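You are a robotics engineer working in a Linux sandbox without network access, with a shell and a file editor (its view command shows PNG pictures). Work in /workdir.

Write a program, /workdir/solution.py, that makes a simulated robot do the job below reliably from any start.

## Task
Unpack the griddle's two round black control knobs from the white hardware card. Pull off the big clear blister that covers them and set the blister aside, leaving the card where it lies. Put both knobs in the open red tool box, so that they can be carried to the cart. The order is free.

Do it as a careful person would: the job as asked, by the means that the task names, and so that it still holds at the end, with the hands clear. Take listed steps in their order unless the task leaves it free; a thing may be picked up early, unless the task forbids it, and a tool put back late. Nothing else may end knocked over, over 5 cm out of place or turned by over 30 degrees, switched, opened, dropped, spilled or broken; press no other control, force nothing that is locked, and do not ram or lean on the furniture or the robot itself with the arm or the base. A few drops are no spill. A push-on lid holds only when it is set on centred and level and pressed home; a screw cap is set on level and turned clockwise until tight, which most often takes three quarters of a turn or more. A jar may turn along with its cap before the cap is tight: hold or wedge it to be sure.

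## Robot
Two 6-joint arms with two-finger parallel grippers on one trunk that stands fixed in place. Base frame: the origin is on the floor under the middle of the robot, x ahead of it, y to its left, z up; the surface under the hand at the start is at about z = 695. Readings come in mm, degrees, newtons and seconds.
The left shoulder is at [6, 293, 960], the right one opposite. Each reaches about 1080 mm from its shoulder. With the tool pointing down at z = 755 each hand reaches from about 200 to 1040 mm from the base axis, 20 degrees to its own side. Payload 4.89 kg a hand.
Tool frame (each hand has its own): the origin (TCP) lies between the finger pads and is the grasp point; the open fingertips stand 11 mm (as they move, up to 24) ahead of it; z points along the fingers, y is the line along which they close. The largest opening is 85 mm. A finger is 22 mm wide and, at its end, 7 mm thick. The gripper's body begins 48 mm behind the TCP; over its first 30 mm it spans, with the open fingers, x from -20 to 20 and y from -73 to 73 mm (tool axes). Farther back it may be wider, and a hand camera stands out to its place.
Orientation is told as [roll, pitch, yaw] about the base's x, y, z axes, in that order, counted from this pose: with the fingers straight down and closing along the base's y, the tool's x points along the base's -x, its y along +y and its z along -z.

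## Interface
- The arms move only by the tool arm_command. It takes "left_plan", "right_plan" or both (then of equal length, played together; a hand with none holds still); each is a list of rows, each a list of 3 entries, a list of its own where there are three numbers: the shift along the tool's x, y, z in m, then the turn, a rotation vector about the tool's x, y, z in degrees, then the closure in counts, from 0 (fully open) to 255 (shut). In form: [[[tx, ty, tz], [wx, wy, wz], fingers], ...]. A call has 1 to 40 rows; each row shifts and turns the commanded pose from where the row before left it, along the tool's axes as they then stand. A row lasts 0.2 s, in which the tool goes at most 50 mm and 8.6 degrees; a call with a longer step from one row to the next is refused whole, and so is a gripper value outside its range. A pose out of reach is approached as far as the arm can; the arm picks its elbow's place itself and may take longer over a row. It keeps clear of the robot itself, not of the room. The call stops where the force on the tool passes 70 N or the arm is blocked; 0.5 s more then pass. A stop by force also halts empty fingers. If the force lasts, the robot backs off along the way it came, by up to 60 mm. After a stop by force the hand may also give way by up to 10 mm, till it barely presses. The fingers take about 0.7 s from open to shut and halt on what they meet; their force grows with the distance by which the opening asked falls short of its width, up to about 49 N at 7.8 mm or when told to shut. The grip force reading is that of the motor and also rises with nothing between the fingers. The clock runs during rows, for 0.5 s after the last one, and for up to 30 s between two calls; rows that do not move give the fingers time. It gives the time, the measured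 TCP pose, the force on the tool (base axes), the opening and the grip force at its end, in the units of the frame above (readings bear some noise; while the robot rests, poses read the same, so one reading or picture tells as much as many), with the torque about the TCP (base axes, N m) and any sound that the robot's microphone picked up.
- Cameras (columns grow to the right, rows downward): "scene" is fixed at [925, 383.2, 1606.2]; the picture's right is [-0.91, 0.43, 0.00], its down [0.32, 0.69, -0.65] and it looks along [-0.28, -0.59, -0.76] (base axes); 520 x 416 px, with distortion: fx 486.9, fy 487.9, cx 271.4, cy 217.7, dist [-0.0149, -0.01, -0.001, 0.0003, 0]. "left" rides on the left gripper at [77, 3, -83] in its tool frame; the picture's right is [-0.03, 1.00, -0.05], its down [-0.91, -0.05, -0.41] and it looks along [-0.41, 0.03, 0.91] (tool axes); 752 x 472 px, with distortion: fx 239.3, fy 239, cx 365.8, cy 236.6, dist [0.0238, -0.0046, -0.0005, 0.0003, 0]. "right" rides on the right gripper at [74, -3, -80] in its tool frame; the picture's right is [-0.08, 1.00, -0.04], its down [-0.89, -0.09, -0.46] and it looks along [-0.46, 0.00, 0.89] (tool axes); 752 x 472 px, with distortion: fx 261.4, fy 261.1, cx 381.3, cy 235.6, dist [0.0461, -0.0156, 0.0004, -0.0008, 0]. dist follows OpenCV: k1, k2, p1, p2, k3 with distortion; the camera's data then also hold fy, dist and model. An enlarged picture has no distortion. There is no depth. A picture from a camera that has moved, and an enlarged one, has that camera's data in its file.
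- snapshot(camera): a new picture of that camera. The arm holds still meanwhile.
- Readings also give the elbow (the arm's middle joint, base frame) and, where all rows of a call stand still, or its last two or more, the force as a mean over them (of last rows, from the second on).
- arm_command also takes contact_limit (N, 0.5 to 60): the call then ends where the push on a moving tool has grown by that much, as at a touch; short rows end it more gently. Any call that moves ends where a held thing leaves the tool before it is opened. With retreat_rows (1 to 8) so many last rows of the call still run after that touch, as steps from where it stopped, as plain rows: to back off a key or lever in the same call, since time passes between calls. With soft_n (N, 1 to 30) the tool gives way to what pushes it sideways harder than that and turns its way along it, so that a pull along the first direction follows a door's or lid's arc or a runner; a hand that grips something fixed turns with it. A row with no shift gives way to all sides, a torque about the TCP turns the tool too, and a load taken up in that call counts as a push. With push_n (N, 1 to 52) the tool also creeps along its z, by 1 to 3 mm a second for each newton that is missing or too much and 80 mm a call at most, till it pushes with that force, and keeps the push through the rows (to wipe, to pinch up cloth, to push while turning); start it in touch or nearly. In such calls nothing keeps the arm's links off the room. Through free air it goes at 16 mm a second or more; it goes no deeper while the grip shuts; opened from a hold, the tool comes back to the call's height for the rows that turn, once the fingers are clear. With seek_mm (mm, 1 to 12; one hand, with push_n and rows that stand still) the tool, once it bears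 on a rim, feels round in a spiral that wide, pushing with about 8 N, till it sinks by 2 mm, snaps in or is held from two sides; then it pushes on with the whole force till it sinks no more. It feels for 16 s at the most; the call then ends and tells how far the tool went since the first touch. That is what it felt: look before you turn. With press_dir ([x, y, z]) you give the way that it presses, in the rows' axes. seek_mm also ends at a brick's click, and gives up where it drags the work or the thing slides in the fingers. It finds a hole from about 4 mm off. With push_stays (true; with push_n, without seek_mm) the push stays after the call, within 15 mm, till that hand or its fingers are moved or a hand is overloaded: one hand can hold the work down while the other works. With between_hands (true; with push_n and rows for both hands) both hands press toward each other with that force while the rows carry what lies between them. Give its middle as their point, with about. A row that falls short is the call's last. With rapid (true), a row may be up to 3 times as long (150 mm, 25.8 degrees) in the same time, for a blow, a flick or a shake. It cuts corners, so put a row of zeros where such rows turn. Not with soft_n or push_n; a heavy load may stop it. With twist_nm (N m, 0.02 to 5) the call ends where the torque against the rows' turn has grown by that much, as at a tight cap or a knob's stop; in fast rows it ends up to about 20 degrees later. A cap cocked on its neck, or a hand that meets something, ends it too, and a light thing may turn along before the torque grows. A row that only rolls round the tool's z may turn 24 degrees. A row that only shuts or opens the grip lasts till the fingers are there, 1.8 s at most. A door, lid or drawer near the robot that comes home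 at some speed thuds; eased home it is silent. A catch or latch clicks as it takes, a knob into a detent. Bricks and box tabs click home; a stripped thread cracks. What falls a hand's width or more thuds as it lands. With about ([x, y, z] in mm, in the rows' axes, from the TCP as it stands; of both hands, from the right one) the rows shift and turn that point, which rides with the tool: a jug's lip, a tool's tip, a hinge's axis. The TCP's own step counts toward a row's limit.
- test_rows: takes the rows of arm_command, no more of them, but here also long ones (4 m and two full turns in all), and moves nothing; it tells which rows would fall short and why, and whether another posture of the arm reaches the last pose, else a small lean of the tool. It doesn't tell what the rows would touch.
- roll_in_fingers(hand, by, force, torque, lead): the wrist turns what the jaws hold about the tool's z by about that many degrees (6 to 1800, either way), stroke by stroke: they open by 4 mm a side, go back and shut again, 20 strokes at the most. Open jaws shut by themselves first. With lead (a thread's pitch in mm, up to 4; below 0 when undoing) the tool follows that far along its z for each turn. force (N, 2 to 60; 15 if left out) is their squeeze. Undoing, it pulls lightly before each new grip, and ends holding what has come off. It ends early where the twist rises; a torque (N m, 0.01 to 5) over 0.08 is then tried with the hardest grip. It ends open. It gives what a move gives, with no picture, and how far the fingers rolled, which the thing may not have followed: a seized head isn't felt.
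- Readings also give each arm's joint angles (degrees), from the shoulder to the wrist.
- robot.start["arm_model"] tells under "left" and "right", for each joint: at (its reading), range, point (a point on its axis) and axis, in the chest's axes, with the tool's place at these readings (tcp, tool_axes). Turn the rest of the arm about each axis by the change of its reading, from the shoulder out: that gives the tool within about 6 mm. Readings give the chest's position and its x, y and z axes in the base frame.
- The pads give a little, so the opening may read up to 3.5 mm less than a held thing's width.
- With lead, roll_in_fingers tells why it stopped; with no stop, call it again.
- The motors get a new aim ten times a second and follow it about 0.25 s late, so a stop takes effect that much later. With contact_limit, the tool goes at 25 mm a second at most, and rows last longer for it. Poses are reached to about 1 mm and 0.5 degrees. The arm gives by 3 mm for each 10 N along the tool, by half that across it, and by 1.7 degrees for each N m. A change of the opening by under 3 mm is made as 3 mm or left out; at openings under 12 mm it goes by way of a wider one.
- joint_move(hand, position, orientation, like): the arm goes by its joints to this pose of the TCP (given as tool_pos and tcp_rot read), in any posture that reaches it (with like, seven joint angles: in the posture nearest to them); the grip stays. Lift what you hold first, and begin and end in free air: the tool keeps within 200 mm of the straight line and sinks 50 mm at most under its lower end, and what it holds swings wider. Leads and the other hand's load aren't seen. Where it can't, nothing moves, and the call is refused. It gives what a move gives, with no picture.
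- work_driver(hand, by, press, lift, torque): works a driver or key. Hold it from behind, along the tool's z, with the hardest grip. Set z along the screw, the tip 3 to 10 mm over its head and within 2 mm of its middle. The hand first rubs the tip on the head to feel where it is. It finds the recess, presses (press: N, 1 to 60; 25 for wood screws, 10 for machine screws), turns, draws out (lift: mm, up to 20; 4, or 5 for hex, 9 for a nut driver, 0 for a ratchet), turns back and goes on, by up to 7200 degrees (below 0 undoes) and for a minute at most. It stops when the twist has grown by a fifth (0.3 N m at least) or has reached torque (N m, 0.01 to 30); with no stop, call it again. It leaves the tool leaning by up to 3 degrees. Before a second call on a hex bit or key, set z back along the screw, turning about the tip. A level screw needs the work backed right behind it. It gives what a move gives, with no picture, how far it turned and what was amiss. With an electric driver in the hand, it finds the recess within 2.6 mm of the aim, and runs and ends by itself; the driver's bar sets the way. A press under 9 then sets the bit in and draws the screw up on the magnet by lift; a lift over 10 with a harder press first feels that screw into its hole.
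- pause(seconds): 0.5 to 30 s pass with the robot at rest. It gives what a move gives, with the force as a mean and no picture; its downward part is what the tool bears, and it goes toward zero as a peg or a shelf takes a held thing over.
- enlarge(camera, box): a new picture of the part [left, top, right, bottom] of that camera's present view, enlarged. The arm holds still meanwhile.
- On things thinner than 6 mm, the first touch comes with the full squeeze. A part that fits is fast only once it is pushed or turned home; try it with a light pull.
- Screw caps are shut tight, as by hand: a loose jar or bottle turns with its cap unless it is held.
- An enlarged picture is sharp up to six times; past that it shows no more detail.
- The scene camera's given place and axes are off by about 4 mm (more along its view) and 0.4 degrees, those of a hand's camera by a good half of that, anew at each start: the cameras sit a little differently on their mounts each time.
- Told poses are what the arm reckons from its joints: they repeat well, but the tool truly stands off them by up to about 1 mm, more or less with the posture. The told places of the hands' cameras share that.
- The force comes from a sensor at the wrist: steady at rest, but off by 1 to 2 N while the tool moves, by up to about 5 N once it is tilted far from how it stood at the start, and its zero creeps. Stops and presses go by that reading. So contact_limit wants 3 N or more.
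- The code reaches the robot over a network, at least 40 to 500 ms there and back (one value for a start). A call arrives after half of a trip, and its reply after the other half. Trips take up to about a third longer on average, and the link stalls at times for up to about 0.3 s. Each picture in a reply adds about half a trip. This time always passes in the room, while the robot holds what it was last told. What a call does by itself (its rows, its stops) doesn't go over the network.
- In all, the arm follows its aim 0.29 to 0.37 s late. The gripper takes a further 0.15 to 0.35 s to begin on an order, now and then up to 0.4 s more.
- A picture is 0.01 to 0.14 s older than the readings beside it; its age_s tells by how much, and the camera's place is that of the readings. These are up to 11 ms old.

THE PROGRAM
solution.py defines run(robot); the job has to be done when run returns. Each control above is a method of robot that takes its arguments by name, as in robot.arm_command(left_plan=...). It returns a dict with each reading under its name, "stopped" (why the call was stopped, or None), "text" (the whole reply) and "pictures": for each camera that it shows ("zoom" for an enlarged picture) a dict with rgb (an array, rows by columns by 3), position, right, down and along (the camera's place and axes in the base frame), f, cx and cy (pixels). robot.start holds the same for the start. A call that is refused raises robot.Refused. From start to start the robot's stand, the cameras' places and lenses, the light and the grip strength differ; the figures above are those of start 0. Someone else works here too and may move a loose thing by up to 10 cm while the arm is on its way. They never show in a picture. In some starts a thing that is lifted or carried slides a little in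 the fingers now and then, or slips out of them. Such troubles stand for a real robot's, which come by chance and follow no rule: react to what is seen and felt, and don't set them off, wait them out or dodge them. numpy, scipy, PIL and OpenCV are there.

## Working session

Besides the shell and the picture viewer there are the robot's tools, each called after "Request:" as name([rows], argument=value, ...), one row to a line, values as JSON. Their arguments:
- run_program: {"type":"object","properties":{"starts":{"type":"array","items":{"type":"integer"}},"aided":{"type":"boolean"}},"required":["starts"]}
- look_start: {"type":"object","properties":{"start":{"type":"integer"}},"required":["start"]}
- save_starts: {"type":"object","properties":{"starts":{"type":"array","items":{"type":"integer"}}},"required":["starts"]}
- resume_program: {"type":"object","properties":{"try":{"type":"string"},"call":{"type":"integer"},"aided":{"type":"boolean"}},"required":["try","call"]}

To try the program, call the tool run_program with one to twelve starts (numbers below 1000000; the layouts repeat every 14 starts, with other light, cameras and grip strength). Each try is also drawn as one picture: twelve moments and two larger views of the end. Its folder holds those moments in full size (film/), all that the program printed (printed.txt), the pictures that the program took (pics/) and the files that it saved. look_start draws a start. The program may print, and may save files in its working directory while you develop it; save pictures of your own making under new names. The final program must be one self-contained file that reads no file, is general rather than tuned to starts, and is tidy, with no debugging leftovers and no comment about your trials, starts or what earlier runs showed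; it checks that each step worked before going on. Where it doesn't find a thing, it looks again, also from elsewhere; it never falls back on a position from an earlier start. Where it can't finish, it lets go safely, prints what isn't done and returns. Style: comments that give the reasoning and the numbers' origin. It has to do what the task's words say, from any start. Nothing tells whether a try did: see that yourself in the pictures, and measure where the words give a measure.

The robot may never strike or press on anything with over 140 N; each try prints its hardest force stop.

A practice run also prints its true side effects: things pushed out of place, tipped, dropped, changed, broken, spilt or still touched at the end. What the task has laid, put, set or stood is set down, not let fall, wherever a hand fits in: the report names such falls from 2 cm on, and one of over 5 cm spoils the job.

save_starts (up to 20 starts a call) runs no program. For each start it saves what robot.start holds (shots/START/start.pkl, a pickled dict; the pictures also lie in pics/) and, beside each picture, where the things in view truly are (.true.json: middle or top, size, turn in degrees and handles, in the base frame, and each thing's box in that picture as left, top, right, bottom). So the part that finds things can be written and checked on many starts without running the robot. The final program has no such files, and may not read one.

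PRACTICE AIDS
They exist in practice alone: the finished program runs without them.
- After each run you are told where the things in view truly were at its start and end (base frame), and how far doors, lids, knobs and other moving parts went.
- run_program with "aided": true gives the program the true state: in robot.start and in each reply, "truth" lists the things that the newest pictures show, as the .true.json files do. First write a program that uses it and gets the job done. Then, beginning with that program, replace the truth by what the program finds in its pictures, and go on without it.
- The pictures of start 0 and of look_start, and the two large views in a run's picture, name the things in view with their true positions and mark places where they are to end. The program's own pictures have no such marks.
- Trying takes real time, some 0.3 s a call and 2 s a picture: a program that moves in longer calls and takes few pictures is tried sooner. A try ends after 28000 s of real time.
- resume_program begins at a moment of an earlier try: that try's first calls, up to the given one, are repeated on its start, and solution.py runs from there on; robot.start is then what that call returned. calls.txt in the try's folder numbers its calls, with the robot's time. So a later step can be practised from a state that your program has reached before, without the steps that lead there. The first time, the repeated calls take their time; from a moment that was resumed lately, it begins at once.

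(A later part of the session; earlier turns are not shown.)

```bash
cd /workdir && cat src/c_vision.py src/d_more.py
```

```text
# --------------------------------------------------------------------------
# Pictures
# --------------------------------------------------------------------------

class View:
    """A picture with its camera. Pixels that show the robot itself read as NaN.

    mount is the camera's error on its bracket (a shift in mm and a rotation
    vector in degrees, in its own axes), shared by all views of that camera.
    """

    def __init__(self, camera, picture, mount, arms):
        self.camera, self.mount = camera, mount
        self.told_eye = np.array(picture['position'], float)
        self.told_axes = np.array([picture[key] for key in ('right', 'down', 'along')], float).T
        self.matrix = np.array([[picture['f'], 0, picture['cx']],
                                [0, picture.get('fy', picture['f']), picture['cy']], [0, 0, 1]], float)
        self.distortion = np.array(picture.get('dist', np.zeros(5)), float)
        # In logarithms, light and colour cast only add constants.
        self.colours = np.log(np.asarray(picture['rgb'], np.float32) + GRAIN)
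        self.colours[self.robot_mask(arms)] = np.nan

    def pose(self, mount=None):
        mount = self.mount if mount is None else mount
        return self.told_eye + self.told_axes @ mount[:3], self.told_axes @ turn(mount[3:])

    @property
    def eye(self):
        return self.pose()[0]

    def robot_mask(self, arms):
        rows, columns = self.colours.shape[:2]
        pixels = np.stack(np.meshgrid(np.arange(1.5, columns, 4), np.arange(1.5, rows, 4)), -1)
        rays = self.rays(pixels) @ self.told_axes.T
        hidden = np.zeros(rays.shape[:2], bool)
        for arm in arms:
            centres, radii = arm.spheres(arm.place, arm.frame, arm.width)
            if arm.name == self.camera:
                # The own jaws are too near for spheres: test the rays where they cross the jaws' two flat sides.
                eye, own = (self.told_eye - arm.place) @ arm.frame, rays @ arm.frame
                for x in (-12, 12):
                    hit = eye + own * ((x - eye[0]) / np.minimum(own[..., :1], -1e-6))
                    out, back = np.abs(hit[..., 1]) - arm.width / 2, tip_ahead(arm.width) - hit[..., 2]
                    pad = (back > -4) & (out > -5) & (out < 18)
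                    knuckles = (back > 34) & (out > -5 - 0.8 * np.maximum(back - 40, 0)) & (out < 45)
                    palm = (hit[..., 2] < -47) & (out < 45)
                    hidden |= pad | knuckles | palm
                keep = norm(centres - self.told_eye) > 160
                centres, radii = centres[keep], radii[keep]
            offsets = centres - self.told_eye
            ahead = rays @ offsets.T
            hidden |= ((ahead > 0) & (norm(offsets) ** 2 - ahead ** 2 < (radii + 8) ** 2)).any(-1)
        return cv2.resize(hidden.astype(np.uint8), (columns, rows), interpolation=cv2.INTER_NEAREST) > 0

    def rays(self, pixels):
        """Unit rays through these pixels, in the camera's own axes."""
        flat = cv2.undistortPoints(pixels.reshape(-1, 1, 2), self.matrix, self.distortion).reshape(pixels.shape)
        rays = np.concatenate([flat, np.ones_like(flat[..., :1])], -1)
        return rays / norm(rays)[..., None]

    def pixels(self, points):
        eye, axes = self.pose()
        own = (points - eye) @ axes
        depth = np.maximum(own[..., 2], 1e-3)
        x, y = own[..., 0] / depth, own[..., 1] / depth
        k1, k2, p1, p2, k3 = self.distortion
        r2 = np.minimum(x * x + y * y, 4.0)  # the lens formula folds back far outside the picture
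        radial = 1 + r2 * (k1 + r2 * (k2 + r2 * k3))
        bent = np.stack([x * radial + 2 * p1 * x * y + p2 * (r2 + 2 * x * x),
                         y * radial + p1 * (r2 + 2 * y * y) + 2 * p2 * x * y], -1)
        return np.where((r2 < 4)[..., None], bent * self.matrix.diagonal()[:2] + self.matrix[:2, 2], -9.0)

    def read(self, points):
        """The log colours at a two-dimensional array of points in the base frame."""
        return cv2.remap(self.colours, self.pixels(points).astype(np.float32), None, cv2.INTER_LINEAR,
                         borderValue=(np.nan,) * 3)


def paleness(colours):
    """High on white, grey and black; low on wood, which lacks blue."""
    return colours[..., 2] - colours[..., 0]


def blackness(colours):
    """High on the box and the knobs; low on wood, paper and the red lid alike."""
    return -colours[..., 0]


def wood_colour(colours):
    """The usual colour in the brighter half of a patch that is mostly bench and floor."""
    seen = colours[np.isfinite(colours[..., 0])]
    return np.median(seen[seen[:, 0] >= np.median(seen[:, 0])], 0) if len(seen) else np.full(3, np.nan)


def level_grid(frame, half_size, step, height=0.0):
    """A square of points round a frame's origin; columns run along u, rows along v."""
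    ticks = np.arange(-half_size, half_size + step / 2, step)
    return frame.at(ticks[None, :], ticks[:, None], height)


def known_mean(layers, otherwise):
    """The mean over the first axis, leaving out NaN."""
    count = np.isfinite(layers).sum(0)
    return np.where(count > 0, np.nansum(layers, 0) / np.maximum(count, 1), otherwise).astype(np.float32)


def trace_outline(view, thing, feature, reach):
    """Look for a thing's edges within reach (mm) of where it is thought to be.

    Returns the rays to the edge points found, the corner numbers of their
    edges, and the number of points that were in view.
    """
    corners, eye = thing.corners(), view.eye
    rays, edges, in_view = [np.zeros((0, 3))], [], 0
    for i, j in thing.outline(eye):
        line = (corners[j] - corners[i]) / norm(corners[j] - corners[i])
        # Corners are rounded, so the points begin 12 mm from them.
        points = np.linspace(corners[i] + 12 * line, corners[j] - 12 * line, 20)
        outward = np.cross(corners[i] - eye, line)
        outward *= np.sign(outward @ (corners[i] - corners.mean(0))) / norm(outward)
        pixel = norm(points.mean(0) - eye) / view.matrix[0, 0]
        offsets = np.arange(-reach - 3 * pixel, reach + 3 * pixel, pixel / 4)
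        across = points[:, None] + offsets[:, None] * outward
        profiles = np.mean([feature(view.read(across + shift * line)) for shift in (-3, -1, 1, 3)], 0)
        # The slope under a blur of one pixel, scaled to read as the height of a sharp step.
        drop = -10 * ndimage.gaussian_filter1d(profiles, 4, axis=1, order=1, mode='nearest')
        visible = np.isfinite(drop[:, len(offsets) // 2])
        drop = np.nan_to_num(drop)
        # Of equally clear steps, the one nearer to the expected place wins.
        peaks = (drop == ndimage.maximum_filter1d(drop, 9, axis=1)) & (drop > 0.06)
        merit = np.where(peaks, np.minimum(drop, 0.5) * (1 - 0.5 * np.abs(offsets) / offsets[-1]), 0)
        found = visible & peaks.any(1)
        in_view += visible.sum()
        if found.any():
            rays.append(view.rays(view.pixels(across[found, merit.argmax(1)[found]])))
            edges += [(i, j)] * found.sum()
    return np.concatenate(rays), np.array(edges, int).reshape(-1, 2), in_view


def fit_outline(views, thing, feature, reaches, doubt, calibrate=False):
    """Move and size a card or box until its edges lie on those in the pictures.

    doubt tells for each of the thing's numbers how far it may be off. With
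    calibrate, the cameras' mounts are fitted along with it. Returns the thing
    and the share of its visible outline that lies on an edge.
    """
    kind, first = type(thing), np.array(astuple(thing), float)
    mounts = {view.camera: view.mount for view in views} if calibrate else {}
    # The mounts' stated errors: 4 mm and 0.4 degrees, a good half of that on a hand.
    spread = np.concatenate([doubt] + [np.repeat([4.0, 0.4], 3) * (1 if name == 'scene' else 0.55) for name in mounts])
    expected = np.r_[first, np.zeros(6 * len(mounts))]
    numbers = np.concatenate([first, *mounts.values()])

    def misses(x, traces):
        """By how many pixels each ray passes its edge."""
        corners = kind(*x[:len(first)]).corners()
        fitted = dict(zip(mounts, x[len(first):].reshape(-1, 6)))
        result = []
        for view, (rays, edges, _) in zip(views, traces):
            eye, axes = view.pose(fitted.get(view.camera))
            normals = np.cross(corners[edges[:, 0]] - eye, corners[edges[:, 1]] - eye)
            result.append((rays @ axes.T * normals).sum(-1) / norm(normals) * view.matrix[0, 0])
        return np.concatenate(result)

    def cost(x, traces, tolerance):
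        # Points on one edge share their errors, so each counts as two pixels
        # uncertain; misses far beyond the tolerance are other things' edges.
        miss = misses(x, traces) / tolerance
        return np.r_[tolerance / 2 * np.sign(miss) * np.sqrt(np.log1p(miss ** 2)), (x - expected) / spread]

    support = 0.0
    for reach in reaches:
        traces = [trace_outline(view, thing, feature, reach) for view in views]
        numbers = least_squares(cost, numbers, x_scale=spread, max_nfev=25, args=(traces, max(reach / 8, 0.6))).x
        thing = kind(*map(float, numbers[:len(first)]))
        # Less than half an outline (40 points) in view cannot give full support.
        support = (np.abs(misses(numbers, traces)) < 2).sum() / max(sum(trace[2] for trace in traces), 40)
    for mount, fitted in zip(mounts.values(), numbers[len(first):].reshape(-1, 6)):
        mount[:] = fitted
    return thing, float(support)


# --------------------------------------------------------------------------
# Finding the card and the box
# --------------------------------------------------------------------------

def card_pattern(length, step):
    """The card in paleness and blackness: a pale oblong on wood, with two dark discs."""
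    u = np.arange(-round(0.6 * length / step), round(0.6 * length / step) + 1)[None, :] * step / length
    v = np.arange(-round(0.5 * length / step), round(0.5 * length / step) + 1)[:, None] * step / length
    face = (np.abs(u) < 0.5) & (np.abs(v) < CARD_WIDTH / 2)
    knobs = np.hypot(u - BLISTER_MIDDLE[0], np.abs(v - BLISTER_MIDDLE[1]) - BLISTER_LENGTH / 4) < KNOB_DIAMETER / 2
    return [cv2.GaussianBlur(layer.astype(np.float32), (0, 0), 1) for layer in (face, knobs)]


def search_card(view, bench_z, lengths):
    """The card anywhere in one view, taken to lie at this height; None if it isn't there."""
    step, guesses = 8.0, []
    patterns = [card_pattern(length, step) for length in lengths]
    for yaw in range(0, 360, 10):
        grid = level_grid(Placed(600, 0, bench_z, yaw), 1000, step)  # all that the arms reach
        colours = view.read(grid)
        layers = [np.nan_to_num(layer, nan=np.nanmedian(layer)) for layer in (paleness(colours), blackness(colours))]
        for length, pattern in zip(lengths, patterns):
            face, knobs = (np.maximum(cv2.matchTemplate(layer, part, cv2.TM_CCOEFF_NORMED), 0)
                           for layer, part in zip(layers, pattern))
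            _, score, _, (column, row) = cv2.minMaxLoc(face * knobs)
            middle = grid[row + pattern[0].shape[0] // 2, column + pattern[0].shape[1] // 2]
            guesses.append((score, Card(*middle, yaw, length)))
    for score, guess in sorted(guesses, key=lambda g: -g[0])[:6]:
        card, support = fit_outline([view], guess, paleness, (20, 8, 4), [30, 30, 0.01, 15, 40])
        if score > 0.12 and support > 0.65 and abs(card.length / guess.length - 1) < 0.15:
            return card
    return None


def locate_card(views, bench_z):
    """The card from views whose distance to the bench is only guessed; None if none shows it.

    Each view that finds it gives a sight line to its middle. The two that pass
    nearest to each other fix its height; a lone one goes by the card's usual size.
    """
    lengths = USUAL_CARD_LENGTH * 1.13 ** np.arange(-2, 3)
    found = [(view, card) for view in views if (card := search_card(view, bench_z, lengths))]
    sizes = np.arange(0.75, 1.25, 0.002) * USUAL_CARD_LENGTH
    lines = [view.eye + (card.at() - view.eye) * (sizes / card.length)[:, None] for view, card in found]
    best = None
    for i, j in combinations(range(len(found)), 2):
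        gaps = norm(lines[i][:, None] - lines[j])
        a, b = np.unravel_index(gaps.argmin(), gaps.shape)
        if gaps[a, b] < (best[0] if best else 25) and abs(wrap(found[i][1].yaw - found[j][1].yaw)) < 8:
            best = gaps[a, b], Card(*(lines[i][a] + lines[j][b]) / 2, found[i][1].yaw, (sizes[a] + sizes[b]) / 2)
    if best:
        return best[1]
    return Card(*lines[0][len(sizes) // 2], found[0][1].yaw, USUAL_CARD_LENGTH) if found else None


def search_box(views, bench_z):
    """The tool box: a black block with a red lid standing behind it. None if it isn't seen."""
    step, (width, length, height) = 15.0, USUAL_BOX
    whole = level_grid(Placed(600, 0, bench_z, 0), 700, step)
    woods = [wood_colour(view.read(whole)) for view in views]

    def lid_like(colours):
        return colours[..., 0] - colours[..., 1] > 0.4

    def body_like(colours):
        # Half as bright as wood, or grey where it mirrors a lamp. Behind the lid, it can't be told.
        return np.where(lid_like(colours), 0.5, (blackness(colours) > 0.7) | (paleness(colours) > 0.15))

    def shown(grid, heights, test):
        layers = [view.read(grid + h * UP) - wood for h in heights for view, wood in zip(views, woods)]
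        return known_mean([np.where(np.isnan(layer[..., 0]), np.nan, test(layer)) for layer in layers], 0.3) ** 2

    def mean_over(layer, u_size, v_size):
        return cv2.blur(layer, (int(u_size / step) | 1, int(v_size / step) | 1))

    guesses = []
    for yaw in range(0, 360, 10):
        grid = level_grid(Placed(700, 0, bench_z, yaw), 1100, step)
        body = shown(grid, (0.1 * height, 0.9 * height), body_like)
        # The lid's middle plane stands some 55 mm behind the hinge.
        lid = shown(grid + (width / 2 + 55) * heading(yaw), (height + 0.3 * width, height + 0.7 * width), lid_like)
        block = mean_over(body, width, length) - 0.8 * mean_over(body, width + 120, length + 120)
        _, top, _, (column, row) = cv2.minMaxLoc(np.maximum(block, 0) * mean_over(lid, 45, length))
        guesses.append((top, Box(*grid[row, column], yaw, *USUAL_BOX)))
    fits = [fit_outline(views, guess, blackness, (50, 30, 15, 6), [40, 40, 1, 15, 25, 35, 12])
            for _, guess in sorted(guesses, key=lambda g: -g[0])[:4]]
    box, support = max(fits, key=lambda fit: fit[1])
    DEBUG['box']=support
    plausible = np.all(np.abs(np.array(astuple(box)[4:]) / USUAL_BOX - 1) < 0.3)
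    return box if plausible and support > 0.6 else None


def find_again(views, thing):
    """Where a card or box of known size lies now; None if the views don't show it."""
    if isinstance(thing, Card):
        feature, guesses = paleness, [search_card(view, thing.z, [thing.length]) for view in views]
    else:
        feature, guesses = blackness, [search_box(views, thing.z)]
    doubt = [30, 30, 0.01, 15] + [0.01] * (len(astuple(thing)) - 4)
    fits = [fit_outline(views, replace(thing, x=guess.x, y=guess.y, yaw=guess.yaw), feature, (15, 6, 3), doubt)
            for guess in [thing] + guesses if guess]
    # The old place stands unless another fits clearly better.
    found, support = max(fits, key=lambda fit: fit[1] + 0.1 * (fit is fits[0]))
    DEBUG['again'] = [round(fit[1], 2) for fit in fits]
    return found if support > 0.5 else None


def distance_moved(before, after):
    return norm(after.corners() - before.corners()).max()


# --------------------------------------------------------------------------
# Finding the knobs and bare bench
# --------------------------------------------------------------------------

def shifted(layer, right, down):
    """For each cell, the layer's value so many cells away."""
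    matrix = np.array([[1, 0, -right], [0, 1, -down]], float)
    return cv2.warpAffine(layer, matrix, layer.shape[::-1], borderValue=np.nan)


def search_knobs(view, middle, diameter, box=None):
    """The feet of the knobs that one view shows round a point on the bench, or on the floor of a box.

    A knob is a circle of the right size along which the picture brightens
    outward. On anything but the box's black floor, it is also dark as a whole.
    """
    step = 1.5
    radius = diameter / 2 / step
    # Seen aslant, the outline of the conical skirt is centred some 8 mm above its foot.
    grid = level_grid(Placed(*middle, 0), 280, step, 8)
    brightness = ndimage.gaussian_filter(view.read(grid).max(-1), 0.8)
    if box:
        at_rim = grid + (view.eye - grid) * (box.z + box.height - grid[0, 0, 2]) / (view.eye[2] - grid[0, 0, 2])
        brightness[~(box.contains(grid, -3) & box.contains(at_rim, 6))] = np.nan
    down, right = np.gradient(brightness)
    faint, clear = (0.015, 0.06) if box else (0.03, 0.15)
    rims, contrasts = [], []
    for x, y, _ in heading(np.arange(0, 360, 10.0)):
        # An edge that crosses the circle counts against it.
        slope = x * right + y * down - 0.7 * np.abs(y * right - x * down)
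        outward = np.clip((slope - faint) / (clear - faint), 0, 1)
        rims.append(np.max([shifted(outward, x * r, y * r) for r in radius + np.arange(-2, 3.1)], 0))
        contrasts.append(shifted(brightness, 1.3 * x * radius, 1.3 * y * radius)
                         - shifted(brightness, 0.85 * x * radius, 0.85 * y * radius))
    score = ndimage.gaussian_filter(np.nan_to_num(rims, nan=0.3).mean(0), 1)
    if not box:
        DEBUG['con']=known_mean(contrasts, 0)
        score[known_mean(contrasts, 0) < 0.3] = 0
    knobs = []
    DEBUG['knob'] = []
    while score.max() > DEBUG.get('thr', 0.5 if box else 0.64):
        foot = grid[np.unravel_index(score.argmax(), score.shape)] - 8 * UP
        knobs.append(foot)
        DEBUG['knob'].append((float(score.max()), 0 if box else float(DEBUG['con'].flat[score.argmax()])))
        score[norm(grid - foot) < 0.8 * diameter] = 0
    return knobs


def map_room(views, card, box):
    """Measure the bare bench round the card.

    Returns two functions of points: their distance from the nearest thing
    beside the card, and from the nearest place that isn't bare bench for sure.
    """
    step, half_size = 2.0, 450
    grid = level_grid(card, half_size, step)
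    cells = card.to_own(grid)[..., :2]
    off_card = (np.abs(cells) - np.array([1, CARD_WIDTH]) * card.length / 2).max(-1)
    votes = []
    for view in views:
        colours = view.read(grid)
        unseen = ndimage.binary_dilation(np.isnan(colours[..., 0]), iterations=5)
        burnt_out = (colours[..., 0] > np.log(245 + GRAIN)) & (paleness(colours) < -0.15)  # overexposed wood
        # Closing wipes out the thin dark seams between the planks.
        colours = cv2.morphologyEx(np.nan_to_num(colours - wood_colour(colours[(off_card > 10) & (off_card < 40)])),
                                   cv2.MORPH_CLOSE, np.ones((3, 3)))
        edges = np.max([ndimage.gaussian_gradient_magnitude(colours[..., i], 1) for i in range(3)], 0)
        tint = cv2.blur(np.maximum(np.abs(paleness(colours)), np.abs(colours[..., 0] - colours[..., 1])), (3, 3))
        marked = (edges > 0.05) | ((tint > 0.25) & ~burnt_out) | (blackness(colours) > 1.1)
        votes.append(np.where(unseen, np.nan, ndimage.binary_dilation(marked, iterations=2)))
    # Marks under 18 mm wide are single edges, such as the step from one plank to the next.
    disc = cv2.getStructuringElement(cv2.MORPH_ELLIPSE, (9, 9))
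    taken = ndimage.binary_opening(known_mean(votes, 1) >= 0.5, disc, border_value=1)
    # The floor may have the bench's colour. But the bench is oblong and about
    # square with the box, so it reaches as far each way as card and box do.
    bench = np.ones_like(taken)
    feet = np.r_[card.corners(), box.corners()[:4]]
    for side, skew in product(range(0, 360, 90), (-8, 8)):
        outward = heading(box.yaw + side + skew)
        bench &= grid @ outward < (feet @ outward).max() + 10
    DEBUG['room'] = taken, bench

    def distance_from(mask):
        distances = ndimage.distance_transform_edt(~mask) * step

        def lookup(points):
            index = np.clip(np.rint((card.to_own(points) + half_size) / step).astype(int), 0, len(grid) - 1)
            return distances[index[..., 1], index[..., 0]]
        return lookup

    return distance_from(taken & bench & (off_card > 25)), distance_from(taken | ~bench | (off_card < 0))
```

```bash
cd /workdir && cat src/e_plan.py src/dbg.py
```

```text
# --------------------------------------------------------------------------
# Planning
# --------------------------------------------------------------------------

def parked(arm, bench_z):
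    """The pose of a hand that is drawn back to its own side, high over the bench."""
    return np.r_[(arm.base + 390 * heading(10 * arm.side))[:2], bench_z + 400], tool_frame(0)


def margin_along(arm, poses, box, other):
    """The least gap to the box and the other arm's spheres on the way through these poses."""
    rows = [pose for start, goal in zip(poses, poses[1:]) for pose in arm.way(start, goal, BRISK)]
    places, frames = map(np.array, zip(*rows))
    if arm.posture(places, frames)[0].min() < 0:
        return -np.inf
    spheres = arm.spheres(places, frames, arm.width)
    return min(box.clearance(*spheres).min(), gap_between(spheres, other).min())


def plan_route(arm, start, goal, z, box, other):
    """The poses of a way up, across at about height z, and down to a goal, and its margin."""
    def raised(pose, height, forward, inward):
        place, frame = pose
        if place[2] > height - 1 and not (forward or inward):
            return pose
        place = np.array([place[0] + forward, place[1], max(place[2], height)])
        return arm.within_reach(place + inward * heading(yaw_of(arm.base - place)), frame), frame

    # At either end, a detour may have to take the wrist round that of the other arm.
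    detours = product((0, 60, 120, -80), (0, 70, -70), (0, 150), (0, 70, -70), (0, 150))
    enough = min(15, *[margin_along(arm, [end, end], box, other) - 2 for end in (start, goal)])
    best = [goal], -np.inf
    for lower, *offsets in sorted(detours, key=lambda detour: np.abs(detour).sum()):
        poses = [start, raised(start, z - lower, *offsets[:2]), raised(goal, z - lower, *offsets[2:]), goal]
        route = [pose for before, pose in zip(poses, poses[1:]) if pose is not before]
        margin = margin_along(arm, [start] + route, box, other)
        if margin > best[1] + 2:
            best = route, margin
        if margin > enough:
            break
    return best


@dataclass
class Pull:
    """How one hand pulls at the blister while the other keeps the card down."""
    puller: Arm
    holder: Arm
    grip_turn: float  # the puller's yaw, counted from the card's
    grip_pitch: float
    hold_turn: float  # where the holder leans, counted from the card's u

    def grip(self, card, height):
        return card.spot(BLISTER_MIDDLE, height), tool_frame(card.yaw + self.grip_turn, self.grip_pitch)

    def hold_opening(self, card):
        """Leaning along u, the fingers stand either side of the low empty blister; else shut, on top of it."""
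        return 0.0 if self.hold_turn else HOLD_SPAN * card.length - 7

    def hold(self, card, height):
        """The pose that puts the fingertips' lower edges, 11 mm off their middle, at this height."""
        frame = tool_frame(card.yaw + 180 + self.hold_turn, -HOLD_LEAN - abs(self.hold_turn) / 5)
        return card.spot(HOLD_MIDDLE, height) - frame @ [11, 0, tip_ahead(self.hold_opening(card))], frame

    def margin(self, card, box):
        """The least gap between the arms and to the box during the pull."""
        grips = [self.grip(card, height) for height in (BLISTER_GRIP, BLISTER_GRIP + BLISTER_LIFT, HOVER)]
        holds = [self.hold(card, height) for height in (0, 50)]
        # The puller must also reach the bench beyond the card, where the blister may have to go.
        away = yaw_of(card.at() - self.puller.base)
        beyond = card.at() + 180 * heading(away), tool_frame(away)
        if not (all(self.puller.reaches(*pose) for pose in grips + [beyond])
                and all(self.holder.reaches(*pose) for pose in holds)):
            return -np.inf
        pulling = [self.puller.spheres(*pose) for pose in grips]
        down, up = (self.holder.spheres(*pose, self.hold_opening(card)) for pose in holds)
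        return min([gap_between(spheres, down) for spheres in pulling]
                   + [gap_between(spheres, up) for spheres in pulling[1:]]
                   + [box.clearance(*spheres) for spheres in (*pulling, down, up)])

    def holder_has_way(self, card, box):
        """It comes while the puller hovers, and leaves while that holds the blister up."""
        ends = self.hold(card, 50), parked(self.holder, card.z)
        pulling = (self.puller.spheres(*self.grip(card, height)) for height in (BLISTER_GRIP + BLISTER_LIFT, HOVER))
        return all(plan_route(self.holder, *ends, card.z + OVERHEAD, box, spheres)[1] > 0 for spheres in pulling)


def plan_pull(pairs, card, box):
    """The most upright pull with room enough, for one of these (puller, holder) pairs."""
    pulls = [Pull(*pair, *angles) for pair in pairs
             for angles in product((90, -90), (0, -10, 10, -20, 20, -28, 28), (0, 30, -30, 55, -55))]
    margins = np.array([pull.margin(card, box) for pull in pulls])
    # The arm that stands nearer to the blister's end of the card had better pull, or the two would cross.
    crossed = [card.to_own(pull.puller.base)[0] > card.to_own(pull.holder.base)[0] + 200 for pull in pulls]
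    leans = [abs(pull.grip_pitch) / 10 + abs(pull.hold_turn) / 5 for pull in pulls]
    merit = np.minimum(margins, 10) - leans - crossed
    for index in np.argsort(-merit, kind='stable')[:8]:
        if margins[index] > -3 and pulls[index].holder_has_way(card, box):
            return pulls[index]
    raise Trouble('the two hands cannot both get at the card')


def plan_aside(pull, card, box, room):
    """The pose that sets the blister on bare bench, with the most room round it and the hand."""
    arm, (from_things, from_not_bare) = pull.puller, room
    middle, bearing = card.at(0, 0, BLISTER_GRIP), arm.bearing(card.at())
    places = level_grid(card, 300, 10, BLISTER_GRIP).reshape(-1, 3)
    places = places[from_not_bare(places) > 15]
    angles = np.radians(np.arange(0, 360, 20))
    # The blister's outline, a rounded oblong, along the tool's heading and closing line.
    outline = np.c_[np.cbrt(np.cos(angles)) * BLISTER_LENGTH, np.cbrt(np.sin(angles)) * BLISTER_WIDTH] * card.length / 2
    best = -15, None
    for yaw in card.yaw + np.arange(0, 360, 10) if len(places) else ():
        frame = tool_frame(yaw, pull.grip_pitch)
        turning = [pull.grip(card, BLISTER_GRIP + BLISTER_LIFT), (middle + BLISTER_LIFT * UP, frame)]
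        if margin_along(arm, turning, box, pull.holder.spheres(*parked(pull.holder, card.z))) < 5:
            continue
        centres, radii = hand_spheres(places, frame)
        on_the_way = centres + (middle - places)[:, None] / 3
        hand = np.minimum(np.minimum(from_things(centres), from_things(on_the_way)) - radii,
                          box.clearance(centres, radii)[:, None]).min(1)
        foot = from_not_bare(places[:, None] + outline @ heading(np.array([yaw, yaw + 90]))).min(1)
        turned = abs(wrap(yaw - bearing) - wrap(card.yaw + pull.grip_turn - bearing))
        merit = np.minimum(np.minimum(hand, 2 * foot - 10), 35) - norm(places - middle) / 30 - turned / 60
        merit[~(arm.reaches(places, frame) & arm.reaches(places + 90 * UP, frame))] = -np.inf
        if merit.max() > best[0]:
            best = merit.max(), (places[merit.argmax()], frame)
    if best[1] is None:
        raise Trouble('there is no bare bench for the blister')
    DEBUG['aside'] = best[0]
    return best[1]


def knob_spheres(feet, diameter):
    return np.reshape(feet, (-1, 3)) + 18 * UP, np.full(len(feet), diameter / 2 + 3)


def plan_pick(arm, foot, pitch, others, card, box, failed_yaws):
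    """The pose that takes a knob with the most room round the fingers; None if there is none."""
    diameter = KNOB_DIAMETER * card.length
    yaws = card.yaw + np.arange(0, 360, 10)
    frames = np.array([tool_frame(yaw, pitch) for yaw in yaws])
    place = foot + KNOB_GRIP * UP
    centres, radii = hand_spheres(place, frames, diameter + KNOB_PLAY)
    own = card.to_own(centres)
    gaps = [box.clearance(centres, radii) - 5, box.clearance(centres + 80 * UP, radii) - 5,
            gap_between((centres, radii), knob_spheres(others, diameter)) + 5]
    for low, high in np.array(SMALL_BLISTERS) * card.length:
        gaps.append((norm(own - np.clip(own, low, high)) - radii).min(1) + 5)
    merit = np.minimum(np.min(gaps, 0), 12) - np.abs(wrap(yaws - arm.bearing(place))) / 100
    for yaw in failed_yaws:  # a knob that lies tilted wants to be taken across another way
        merit -= 15 * np.cos(np.radians(yaws - yaw)) ** 4
    merit[~(arm.reaches(place, frames) & arm.reaches(place + 80 * UP, frames)) | (np.minimum(*gaps[:2]) < -8)] = -np.inf
    DEBUG['pick'] = np.round(np.array(gaps)[:, merit.argmax()])
    return (place, frames[merit.argmax()]) if merit.max() > -np.inf else None


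@dataclass
class SetDown:
    """How a knob gets onto the box's floor: straight from a pose over the rim to one at the floor."""
    merit: float
    arm: Arm
    pitch: float
    entry: tuple
    floor: tuple


def plan_set_down(arm, box, diameter, near, taken, pitches, leave_room):
    """The arm's roomiest way into the box, clear of the taken places; None if it has none.

    The box can stand at the very end of the arm's reach. A tool that leans
    toward the arm's base gets farther, and it reaches farther at the floor than
    over the rim, so the entry may lie nearer and lean more than the end.
    With leave_room, a good place must remain for another knob.
    """
    others = knob_spheres(taken, diameter)

    def margin(places, frames):
        gaps = np.full(len(places), -np.inf)
        frames = np.broadcast_to(frames, (len(places), 3, 3))
        reached = arm.reaches(places, frames)
        hand, radii = arm.spheres(places[reached], frames[reached], diameter + 10)
        hand, radii = hand[:, 15:], radii[15:]  # from the forearm's end on
        knob, knob_radius = knob_spheres(places[reached] - KNOB_GRIP * UP, diameter)
        spheres = np.concatenate([hand, knob[:, None]], 1), np.r_[radii, knob_radius.max(initial=0)]
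        gaps[reached] = np.minimum(box.clearance(*spheres), gap_between(spheres, others) + 5)
        return gaps

    inset = diameter / 2 + 10
    grid = box.at(np.arange(inset - box.width / 2, box.width / 2 - inset, 10)[:, None],
                  np.arange(inset - box.length / 2, box.length / 2 - inset, 12), BOX_FLOOR + KNOB_GRIP).reshape(-1, 3)
    # First, for each place and pitch, the yaw with the most room near the floor.
    candidates = []
    for pitch in pitches:
        frames = np.array([tool_frame(box.yaw + yaw, pitch) for yaw in range(0, 360, 10)])
        gaps = np.array([np.minimum(margin(grid, frame), margin(grid - 50 * frame[:, 2], frame)) for frame in frames])
        candidates += [(place, frames[column.argmax()], pitch, column.max())
                       for place, column in zip(grid, gaps.T) if column.max() > 0]
    if not candidates:
        return None
    places, frames, pitch, low_gaps = map(np.array, zip(*candidates))

    inward = heading(yaw_of(arm.base - box.at()))
    rise = box.height + 25 - BOX_FLOOR  # the knob's foot passes 25 mm over the rim
    entries = list(product((0, 25, 50), (0, 12, 24)))

    def on_entry(share, shift, lean):
        return places + share * (rise * UP + shift * inward), turn(share * lean * np.cross(UP, inward)) @ frames

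    gaps = np.array([np.min([low_gaps] + [margin(*on_entry(share, *entry)) for share in (0.25, 0.5, 0.7, 1)], 0)
                     for entry in entries])
    merits = np.minimum(gaps, 25) - np.abs(pitch) / 6 - (np.array(entries) @ [0.02, 0.1])[:, None]
    merit = total = np.where(gaps > 0, merits, -np.inf).max(0)
    if leave_room:
        apart = norm(places[:, None] - places) > diameter + 30
        total = (merit + 2 * np.minimum(merit, np.where(apart, merit, -20).max(1, initial=-20))) / 3
    # Among equals, a place near the box's middle line and near the hand.
    best = (total - np.abs(box.to_own(places)[:, 0]) / 100 - norm(places - near) / 300).argmax()
    if merit[best] == -np.inf:
        return None
    entry = [part[best] for part in on_entry(1, *entries[np.where(gaps > 0, merits, -np.inf)[:, best].argmax()])]
    DEBUG['down'] = gaps[:, best].max(), entries[merits[:, best].argmax()]
    return SetDown(total[best], arm, pitch[best], tuple(entry), (places[best], frames[best]))



import pickle as _pk
_log=open('log.txt','w'); _pics=[]; TRUTH={}
def dbg(*a): print(*a,file=_log,flush=True)
def _note(r):
    seen={}
    for t in r.get('truth') or []: seen.setdefault(t['name'],[]).append(t)
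    TRUTH.update(seen)
_call=Link.call
def _dcall(self,control,**kw):
    r=_call(self,control,**kw); _note(r); R=self.readings
    _dcall.n+=1
    if control=='arm_command':
        h='left' if 'left_plan' in kw else 'right'
        tail=r['text'].split('chest axes')[1].split(']]',1)[1].strip().replace('\n',' | ')
        dbg(_dcall.n,R['clock'],h[0],len(kw[h+'_plan']),R[h+'_tool_pos'],R[h+'_tcp_rot'],'F',R[h+'_wrist_force'],'w',R[h+'_grip_width'],R[h+'_grip_force'],tail.replace("the force on the tool changed by as much as was asked; the commanded pose now lies on the row's line, as far along as the tool got",'TOUCH'),
            *(['#',[(t['centre'],t['tilt']) for n in('knob blister','control knob') for t in TRUTH.get(n,[])]] if TRUTH else []))
    elif r.get('pictures'):
        for k,p in r['pictures'].items():
            _pics.append(dict(cam=kw['camera'],kind=k,call=_dcall.n,truth=r.get('truth'),readings={a:b for a,b in R.items() if a.startswith(('left_','right_'))},meta={a:b for a,b in p.items() if a!='rgb'}))
        _pk.dump(_pics,open('pics.pkl','wb')); dbg(_dcall.n,R['clock'],control,kw,'pic',len(_pics)-1)
    else: dbg(_dcall.n,control,r['text'][:200] if control=='test_rows' else '')
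    return r
_dcall.n=0
Link.call=_dcall
np.set_printoptions(precision=1,suppress=True)
```

```bash
cd /workdir && cat src/f_job.py; cat mock.py
```

```text
# --------------------------------------------------------------------------
# The job
# --------------------------------------------------------------------------

class Job:
    """What is known of the bench, and the steps that change it."""

    def __init__(self, robot):
        self.link = Link(robot)
        self.arms = [Arm(self.link, name) for name in ('left', 'right')]
        self.mounts = {camera: np.zeros(6) for camera in ('left', 'right', 'scene')}
        self.first_views = [View(camera, picture, self.mounts[camera], self.arms)
                            for camera, picture in robot.start['pictures'].items()]
        self.card = self.box = None
        self.worker = self.arms[0]
        self.load = None  # the pose at which the worker took up what it holds
        self.blister_aside = False
        self.set_down_count = 0
        self.in_box = []  # where knobs are known to lie, in the box's frame
        self.blocked = []  # where the hand met something above the box's floor, likewise
        self.last_entry = None
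        self.lost_at = []  # where the hand was when it lost a knob
        self.failed_yaws = []

    # ---- Moving and looking

    def other(self, arm):
        return self.arms[arm is self.arms[0]]

    def travel(self, arm, goal, height=None, speed=BRISK):
        """Go to a pose; a long way leads over the bottles and mills on the bench."""
        if height is None:
            height = OVERHEAD if norm((goal[0] - arm.place)[:2]) > 200 else HOVER
        other = self.other(arm)
        route, margin = plan_route(arm, arm.aim, goal, self.card.z + height, self.box,
                                   other.spheres(*other.aim, other.width))
        if margin < -6:  # the spheres are a little fatter than the hand
            raise Trouble(f'the {arm.name} arm has no free way')
        for pose in route:
            arm.move(*pose, speed)

    def park(self, arm):
        pose = parked(arm, self.card.z)
        if norm(arm.place - pose[0]) > 30:
            self.travel(arm, pose, OVERHEAD)

    def work_with(self, arm):
        self.park(self.other(arm))
        self.worker, self.last_entry = arm, None

    def look(self, camera):
        picture = self.link.call('snapshot', camera=camera)['pictures'][camera]
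        return View(camera, picture, self.mounts[camera], self.arms)

    def look_down_on(self, target, height, yaw=None):
        """A view from the worker's hand, as near above a place as the arm and the box allow."""
        arm = self.worker
        yaw = float(arm.bearing(target)) if yaw is None else yaw
        frame = tool_frame(yaw)
        # The camera sits some 75 mm behind the fingers, and sees a little farther ahead than back.
        places = [arm.within_reach(np.r_[target[:2], self.card.z + height + more] + 30 * heading(yaw), frame)
                  for more in range(0, 240, 30)]
        self.travel(arm, (max(places, key=lambda p: min(self.box.clearance(*hand_spheres(p, frame)), 25)), frame))
        return self.look(arm.name)

    def check_card(self, views, tolerance):
        """Take the card's place from these views; a move beyond the tolerance upsets the step."""
        found = find_again(views, self.card) or find_again(views + [self.look('scene')], self.card)
        dbg('card', found, DEBUG['again'], found and distance_moved(self.card, found))
        if not found:
            raise Trouble('the card is not to be seen')
        before, self.card = self.card, found
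        if distance_moved(before, found) > tolerance:
            raise Trouble('the card has moved')

    def check_box(self, view):
        """Take the box's new place if it has been moved, and tell whether it has."""
        found = find_again([view, self.look('scene')], self.box)
        dbg('box', found, DEBUG['again'], found and distance_moved(self.box, found))
        if not found:
            raise Trouble('the tool box is not to be seen')
        moved = distance_moved(self.box, found) > 10
        if moved:
            self.box = found
        return moved

    # ---- Getting to know the bench

    def find_card_and_box(self):
        views = list(self.first_views)
        start_z = [arm.place[2] for arm in self.arms]
        lookouts = [(arm, z, arm.side * swing) for swing in (-20, 35, 5) for arm, z in zip(self.arms, start_z)]
        while True:
            # The hands start some 370 mm over the bench; the search allows for a quarter more or less.
            card = locate_card(views, min(start_z) - 370)
            if card:
                self.card, _ = fit_outline(views, card, paleness, (12, 5, 3), [20, 20, 20, 5, 20], calibrate=True)
                self.box = search_box(views, self.card.z)
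            if self.box:
                return
            if not lookouts:
                raise Trouble('the tool box was not found' if card else 'the hardware card was not found')
            arm, z, swing = lookouts.pop(0)
            arm.try_move(np.r_[(arm.base + 620 * heading(swing))[:2], z + 50], tool_frame(swing, -10))
            views.append(self.look(arm.name))

    def study_card_and_box(self):
        """Measure both closely; the open jaws clear the blister by as little as 3 mm a side.

        Views of the card from three sides and heights tell its place apart
        from the error of the camera's mount. Returns the views of the bench.
        """
        arm, views = self.worker, []
        for swing, height in ((0, 270), (-100, 215), (100, 165)):
            views.append(self.look_down_on(self.card.at(), height, arm.bearing(self.card.at()) + swing))
            self.check_card(views[-1:], 20)
        scene = self.look('scene')
        self.card, support = fit_outline(views + [scene], self.card, paleness, (10, 4, 2), [20, 20, 10, 5, 10],
                                         calibrate=True)
        dbg('STUDY', self.card, support, self.mounts)
        if support < 0.8:
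            raise Trouble('the views of the card disagree')
        for _ in range(TRIES):
            # The picture's long side lies along the box.
            above_box = self.look_down_on(self.box.at(-40), 380, self.box.yaw)
            if not self.check_box(above_box):
                break
            views, scene = [], self.look('scene')
        self.box, support = fit_outline(views + [above_box, scene], replace(self.box, z=self.card.z - 1), blackness,
                                  (30, 15, 6), [15, 15, 1, 4, 15, 25, 10])
        dbg('STUDY', self.box, support)
        return views

    # ---- The blister

    def choose_aside(self, pull, views):
        """Look down on the widest bare patch, for from there the things round it hide none of it."""
        places = level_grid(self.card, 250, 10).reshape(-1, 3)
        _, from_not_bare = map_room(views or self.first_views, self.card, self.box)
        patch = places[np.argmax(from_not_bare(places) - norm(places - self.card.at()) / 5)]
        views = views + [self.look_down_on(patch, OVERHEAD + 20)]
        aside = plan_aside(pull, self.card, self.box, map_room(views, self.card, self.box))
        dbg('ASIDE', self.card.to_own(aside[0]), yaw_and_lean(aside[1])[0] - self.card.yaw, DEBUG['aside'])
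        return aside

    def hold_card_down(self, pull):
        """The card is far lighter than the blister is tight, so it would come up with it."""
        holder = pull.holder
        holder.set_opening(pull.hold_opening(self.card))
        self.travel(holder, pull.hold(self.card, 50), OVERHEAD)
        self.check_card([self.look(pull.puller.name)], 6)
        place, frame = pull.hold(self.card, 0)
        holder.move(place + 25 * UP, frame, CARRY)
        if not holder.feel_down_to(place[2] - 15, GENTLE):
            raise Trouble('the holding hand did not feel the card')
        too_high = holder.place[2] - place[2]
        dbg('TOUCH', too_high)
        if not pull.hold_turn and abs(too_high) < 7:
            self.card.z += too_high  # touch tells the height better than the cameras
            self.box.z += too_high
        # Arm and fingers give about 0.6 mm a newton at this lean: 7 mm press with some 12 N.
        holder.move(holder.aim[0] - 7 * UP, speed=GUARDED)

    def pull_blister(self, pull, squeeze):
        arm = pull.puller
        arm.move(*pull.grip(self.card, 115))
        self.check_card([self.look(arm.name)], 6)
        arm.move(*pull.grip(self.card, 70), CARRY)
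        # The blister's shoulders are round: a light touch on one only guides the jaws.
        if arm.feel_down_to(self.card.z + BLISTER_GRIP, 1.5 * GENTLE, force=8):
            if arm.place[2] > self.card.z + BLISTER_GRIP + 5:
                raise Trouble('the jaws did not get over the blister')
        width = BLISTER_WIDTH * self.card.length
        arm.set_opening(width - squeeze)
        if not arm.holds_something():
            raise Trouble('the blister is not between the jaws')
        self.load = arm.aim
        arm.move(arm.aim[0] + 18 * UP, speed=GENTLE)
        # The blister weighs next to nothing, so a lasting pull means that it still sticks.
        if arm.force[2] < -5 or not arm.holds_something():
            raise Trouble('the blister did not come off')
        arm.rise_to(self.card.z + BLISTER_GRIP + BLISTER_LIFT, CARRY / 2)

    def set_blister_aside(self, attempt):
        pull = plan_pull([self.arms, self.arms[::-1]], self.card, self.box)
        arm, holder = pull.puller, pull.holder
        self.work_with(arm)
        views = self.study_card_and_box()
        pull = plan_pull([(arm, holder)], self.card, self.box)
        dbg('PULL', arm.name, pull.grip_turn, pull.grip_pitch, pull.hold_turn)
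        place, frame = self.choose_aside(pull, views)
        self.travel(arm, pull.grip(self.card, HOVER))
        self.hold_card_down(pull)
        # 4 mm under its width is about the lightest grip that these jaws have; thin plastic wants no more.
        self.pull_blister(pull, squeeze=4 + attempt)
        holder.move(*pull.hold(self.card, 50), CARRY / 2)
        self.park(holder)
        # Turning over the card's middle sweeps over nothing that stands on the bench.
        arm.move(self.card.at(0, 0, BLISTER_GRIP + BLISTER_LIFT), frame, CARRY)
        arm.move(np.r_[place[:2], arm.aim[0][2]], speed=CARRY)
        if not self.set_down(self.card.z + BLISTER_GRIP, WIDE_OPEN):
            raise Trouble('something lies where the blister was to go')
        self.blister_aside = True
        arm.rise_to(self.card.z + BLISTER_GRIP + 90, CARRY / 2)

    def set_down(self, z, opening):
        """Lower the load until it bears on something. Let go if the tool is then at about height z, and tell so."""
        arm = self.worker
        if not (arm.feel_down_to(z + 15, GUARDED) or arm.feel_down_to(z - 20, GENTLE)):
            raise Trouble('nothing was felt under the load')
        if not arm.holds_something():
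            raise Trouble('the load slipped out of the fingers')
        dbg('SETDOWN', arm.place[2] - z)
        if arm.place[2] > z + 22:  # it may have slid or tipped in the fingers by this much
            return False
        arm.set_opening(opening)
        self.load = None
        return True

    # ---- The knobs

    @property
    def diameter(self):
        return KNOB_DIAMETER * self.card.length

    def loose_knobs(self, view, middle):
        feet = search_knobs(view, np.r_[middle[:2], self.card.z], self.diameter)
        dbg('knobs', np.round(feet, 1).tolist(), DEBUG['knob'])
        return [foot for foot in feet if not self.box.contains(foot, -10)]

    def find_loose_knobs(self):
        """The knobs outside the box: where they were packed, where one was lost, or round about."""
        home = self.card.spot(BLISTER_MIDDLE)
        elsewhere = self.lost_at[::-1]
        if len(self.in_box) < 2:
            elsewhere += [home + 180 * heading(self.card.yaw + turned) for turned in (180, 270, 90, 0)]
        for middle, height in [(home, 200)] + [(place, OVERHEAD + 40) for place in elsewhere]:
            view = self.look_down_on(middle, height)
            self.card = find_again([view], self.card) or self.card
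            feet = self.loose_knobs(view, middle)
            for foot in feet:
                # Something round on top of a jar would seem to lie elsewhere in a second view.
                if self.card.contains(foot) or any(norm(again - foot) < 12 for again in self.loose_knobs(
                        self.look_down_on(foot, OVERHEAD, self.worker.bearing(foot) + 90), foot)):
                    return [foot] + feet
        return []

    def look_into_box(self, view):
        """Note the knobs in the box that the hand did not set down itself."""
        self.check_box(view)
        feet = search_knobs(view, self.box.at(0, 0, BOX_FLOOR), self.diameter, self.box)
        dbg('in box', np.round(feet, 1).tolist(), DEBUG['knob'])
        for place in map(self.box.to_own, feet):
            if len(self.in_box) < self.set_down_count + len(self.lost_at) and all(
                    norm(place - known) > 0.7 * self.diameter for known in self.in_box):
                self.in_box.append(place)

    def choose_set_down(self, arms, pitches):
        taken = [self.box.to_base(place) for place in self.in_box + self.blocked]
        plans = [plan_set_down(arm, self.box, self.diameter, self.card.at(), taken, pitches, not self.in_box)
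                 for arm in arms]
        if not any(plans):
            self.blocked = []
            raise Trouble('no free place in the tool box can be reached')
        # Changing arms has to be worth 4 mm of room.
        plan = max(filter(None, plans), key=lambda plan: plan.merit + 4 * (plan.arm is self.worker))
        dbg('DOWN', plan.arm.name, plan.pitch, self.box.to_own(plan.floor[0]), [p and round(p.merit) for p in plans])
        return plan

    def pick_knob(self, feet, pitch):
        arm = self.worker
        foot = feet[0]
        for _ in range(TRIES):
            others = [other for other in feet if norm(other - foot) > self.diameter / 2]
            pick = plan_pick(arm, foot, pitch, others, self.card, self.box, self.failed_yaws)
            dbg('PICK', foot, DEBUG['pick'])
            if not pick:
                raise Trouble('the hand cannot get at a knob')
            place, frame = pick
            arm.opening = self.diameter + KNOB_PLAY
            self.travel(arm, (place + 80 * UP, frame))
            feet = self.loose_knobs(self.look(arm.name), foot)
            if not feet:
                raise Trouble('a knob is no longer where it was seen')
            before, foot = foot, min(feet, key=lambda other: norm(other - place))
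            if norm(foot - before) < 6:
                place = place + (foot - before) / 2
                break
        arm.move(place + 45 * UP, speed=CARRY)
        if arm.feel_down_to(place[2], GUARDED):
            arm.move(arm.place + 2 * UP)  # shutting must not drag the card along
        arm.set_opening(0)
        self.load = arm.aim
        self.failed_yaws.append(yaw_and_lean(frame)[0])
        if arm.width < 0.55 * self.diameter:
            raise Trouble('the jaws missed a knob')
        arm.rise_to(place[2] + 60, CARRY / 2)
        if not arm.holds_something():
            raise Trouble('a knob stayed behind')
        self.failed_yaws = []

    def lower_into_box(self, plan):
        """Set the knob down and come out again the same way; tell whether the floor was reached."""
        arm, (place, frame) = plan.arm, plan.floor
        last_stretch = place + 0.15 * (plan.entry[0] - place)
        stopped = arm.try_move(last_stretch, frame, GUARDED, contact_limit=7)
        reached = not stopped and self.set_down(place[2], self.diameter + 10)
        if not stopped:
            arm.move(last_stretch, frame, CARRY / 2)
        arm.move(*plan.entry, CARRY)
        return reached

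    def pack_knob(self, feet):
        plan = self.choose_set_down(self.arms, (0, 10, -10, 20, -20, 30, 40))
        arm = plan.arm
        self.work_with(arm)
        # Taken at the pitch that it is set down with, the knob lands level. But beyond
        # 15 degrees the wrist would come down among the things that stand round the card.
        self.pick_knob(feet, np.clip(plan.pitch, -15, 15))
        for _ in range(TRIES):
            self.last_entry = plan.entry
            self.travel(arm, plan.entry, plan.entry[0][2] - self.card.z, CARRY)
            if not self.check_box(self.look(arm.name)):
                foot = self.box.to_own(plan.floor[0] - KNOB_GRIP * UP)
                if self.lower_into_box(plan):
                    self.in_box.append(foot)
                    self.set_down_count += 1
                    return
                if not arm.holds_something():
                    raise Trouble('a knob slipped out of the fingers')
                self.blocked.append(foot)
            plan = self.choose_set_down([arm], plan.pitch + np.array([0, 12, -12]))
        raise Trouble('the hand did not get down to the floor of the box')

    def pack_knobs(self):
        for _ in range(2 + TRIES):
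            try:
                if self.lost_at:
                    if self.last_entry:
                        self.travel(self.worker, self.last_entry)
                        self.look_into_box(self.look(self.worker.name))
                    self.look_into_box(self.look_down_on(self.box.at(), OVERHEAD + 40, self.box.yaw))
                feet = self.find_loose_knobs()
                if not feet:
                    break
                self.pack_knob(feet)
            except Trouble as trouble:
                print(f'Trying again: {trouble}.')
                self.back_off()
            if self.set_down_count == 2:
                return
        if len(self.in_box) < 2:
            raise Trouble(f'only {len(self.in_box)} of the 2 knobs could be got into the tool box')

    # ---- The whole

    def back_off(self):
        """Put back what is still held, open the hands and lift them off the work."""
        arm = self.worker
        if self.load and arm.holds_something():
            place, frame = self.load
            if norm((arm.place - place)[:2]) > 10:
                self.travel(arm, (place + 60 * UP, frame), arm.place[2] - self.card.z, CARRY)
            arm.feel_down_to(place[2], 1.5 * GENTLE)
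        elif self.load:
            self.lost_at.append(arm.place)
        self.load = None
        arm.set_opening(max(arm.opening, arm.width + 14))
        for arm in self.arms:
            if self.card and arm.place[2] < self.card.z + 100:
                arm.try_move(arm.within_reach(arm.place + 60 * UP, arm.frame), speed=CARRY / 2)
            arm.set_opening(WIDE_OPEN)

    def do(self):
        self.find_card_and_box()
        for attempt in range(TRIES):
            try:
                self.set_blister_aside(attempt)
            except Trouble as trouble:
                print(f'Trying again: {trouble}.')
                self.back_off()
            if self.blister_aside:
                break
        else:
            raise Trouble('the blister could not be set aside, and the knobs are not in the tool box')
        self.lost_at = []
        self.pack_knobs()
        self.park(self.worker)


def run(robot):
    job = Job(robot)
    try:
        job.do()
        print('Done.')
    except Trouble as trouble:
        print(f'Not done: {trouble}.')
        job.back_off()
from dv import *
from t9 import rbox
import os,collections,traceback
LOG=[]
def dbg(*a): LOG.append(a)
exec(open('src/f_job.py').read())
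class Rb:
    class Refused(Exception): pass
    def __init__(s,st):
        s.start=dict(st,pictures={});s.P={}
        for h in('left','right'): s.P[h]=[np.array(st[h+'_tool_pos'],float),Rotation.from_euler('xyz',st[h+'_tcp_rot'],degrees=True).as_matrix()@FINGERS_DOWN]
        s.t=0
    def arm_command(s,contact_limit=None,**kw):
        (k,plan),=kw.items();h=k[:-5];P=s.P[h];J=s.job;arm=J.arms[h=='right'];stop=None
        for sh,w,c in plan:
            assert norm(sh)<=.05 and norm(w)<=8.6,(sh,w)
            d=P[1]@np.array(sh)*1000;P[0]=P[0]+d;P[1]=P[1]@turn(w);s.t+=.2
            sp=arm.posture(*P)[0]
            o=J.other(arm);me=arm.spheres(*P,arm.width);ot=o.spheres(*s.P[o.name],o.width)
            for n,v in(('spare',sp),('box',J.box.clearance(*me)),('gap',gap_between(me,ot))):
                if v<min(s.m.get(n,99),5): s.m['@'+n]='/'.join(f.name for f in traceback.extract_stack()[3:-3] if f.name not in('move','try_move'))+str(int(np.argmin([J.box.clearance(me[0][i:i+1],me[1][i:i+1]) for i in range(len(me[1]))])) if n=='box' else '')
                s.m[n]=min(s.m.get(n,99),round(float(v)))
            if contact_limit and d[2]<0:
                lev=J.card.z+(24 if arm is not J.worker else -99 if not J.load else 28 if J.blister_aside else 39)
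                if P[0][2]<lev: stop='touch';break
        w=85.3*(1-c/255)
        if arm is J.worker:
            if c==255: w=55
            elif not J.blister_aside and c>0: w=max(w,.322*J.card.length)
        s.t+=.8
        return {h+'_tool_pos':P[0],h+'_tcp_rot':Rotation.from_matrix(P[1]@FINGERS_DOWN).as_euler('xyz',degrees=True),h+'_grip_width':w,'stopped':stop,'text':''}
DEBUG['aside']=0
class MJ(Job):
    def look(s,c): return None
    def check_card(s,*a): pass
    def check_box(s,*a): return False
    def find_card_and_box(s): pass
    def loose_knobs(s,*a): return [s.card.spot((-.306,v)) for v in(.21,-.09)][::s.order][s.set_down_count:]
def fit_outline(v,t,*a,**k): return t,1
def find_again(v,t): return t
def search_knobs(*a,**k): DEBUG['knob']=0;return []
def search_blister(*a,**k): return Placed(*CUR.aside[0],0)
def map_room(v,card,box):
    def f(m):
        def g(p):
            o=CARD0.to_own(p);c=(np.abs(card.to_own(p)[...,:2])-np.array([1,CARD_WIDTH])*card.length/2).max(-1)
            b=(np.abs(box.to_own(p)[...,:2])-np.array([box.width,box.length])/2).max(-1)
            d=np.minimum(np.minimum(175-o[...,0],o[...,1]+350),np.minimum(np.minimum(o[...,0]+200,130-o[...,1]),b))-6
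            return np.maximum(np.minimum(d,c-6) if m else d,0)
        return g
    return f(0),f(1)
if __name__=='__main__':
  A,B,amp=int(sys.argv[1]),int(sys.argv[2]),float(sys.argv[3]);C=collections.Counter()
  for n in (range(A,B) if 'ONLY' not in os.environ else eval(os.environ['ONLY'])):
    s=n%14;r=np.random.default_rng(n);st=start(s);T=truth(s);b=rbox(T);c=tcard(T);LOG.clear()
    F=Placed(*(c.at()+amp*r.uniform(-1,1,3)*[30,40,0]),c.yaw+amp*r.uniform(-8,8));F.z=r.uniform(690,810) if amp else c.z
    b.x,b.y,b.z=F.to_base(c.to_own(b.at())+amp*r.uniform(-15,15,3)*[1,1,0]);b.yaw+=F.yaw-c.yaw;c=Card(*astuple(F),c.length);CARD0=replace(c)
    if len(sys.argv)>4:
        th=c if sys.argv[4]=='card' else b;x,y=th.x,th.y
        while 1:
            th.x,th.y=np.array([x,y])+r.uniform(30,100)*heading(r.uniform(0,360))[:2]
            if not any(b.contains(p,-25) for p in c.corners()) and (np.abs(c.to_own(b.corners())[:,:2])-[c.length/2,c.length*.4]).max(1).min()>25 and CARD0.to_own(c.at())[0]<60: break
    R=Rb(st);R.m={};J=CUR=MJ(R);R.job=J;J.card,J.box=c,b;J.order=r.choice([1,-1]);t=time.time()
    def bo(): raise
    J.back_off=bo
    try: J.do();res='ok'
    except Trouble as e: res=str(e)
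    C[res]+=1
    pl=[a[1:] for a in LOG if a[0]=='PULL']
    if res!='ok' or not amp or R.m['spare']<1 or R.m['box']<5 or R.m['gap']<3 or pl[0][3]:
        print(n,s,res,R.m,pl,[(a[1][0],int(a[2]),a[4]) for a in LOG if a[0]=='DOWN'],round(R.t),round(time.time()-t,1),flush=True)
  print(C)
```

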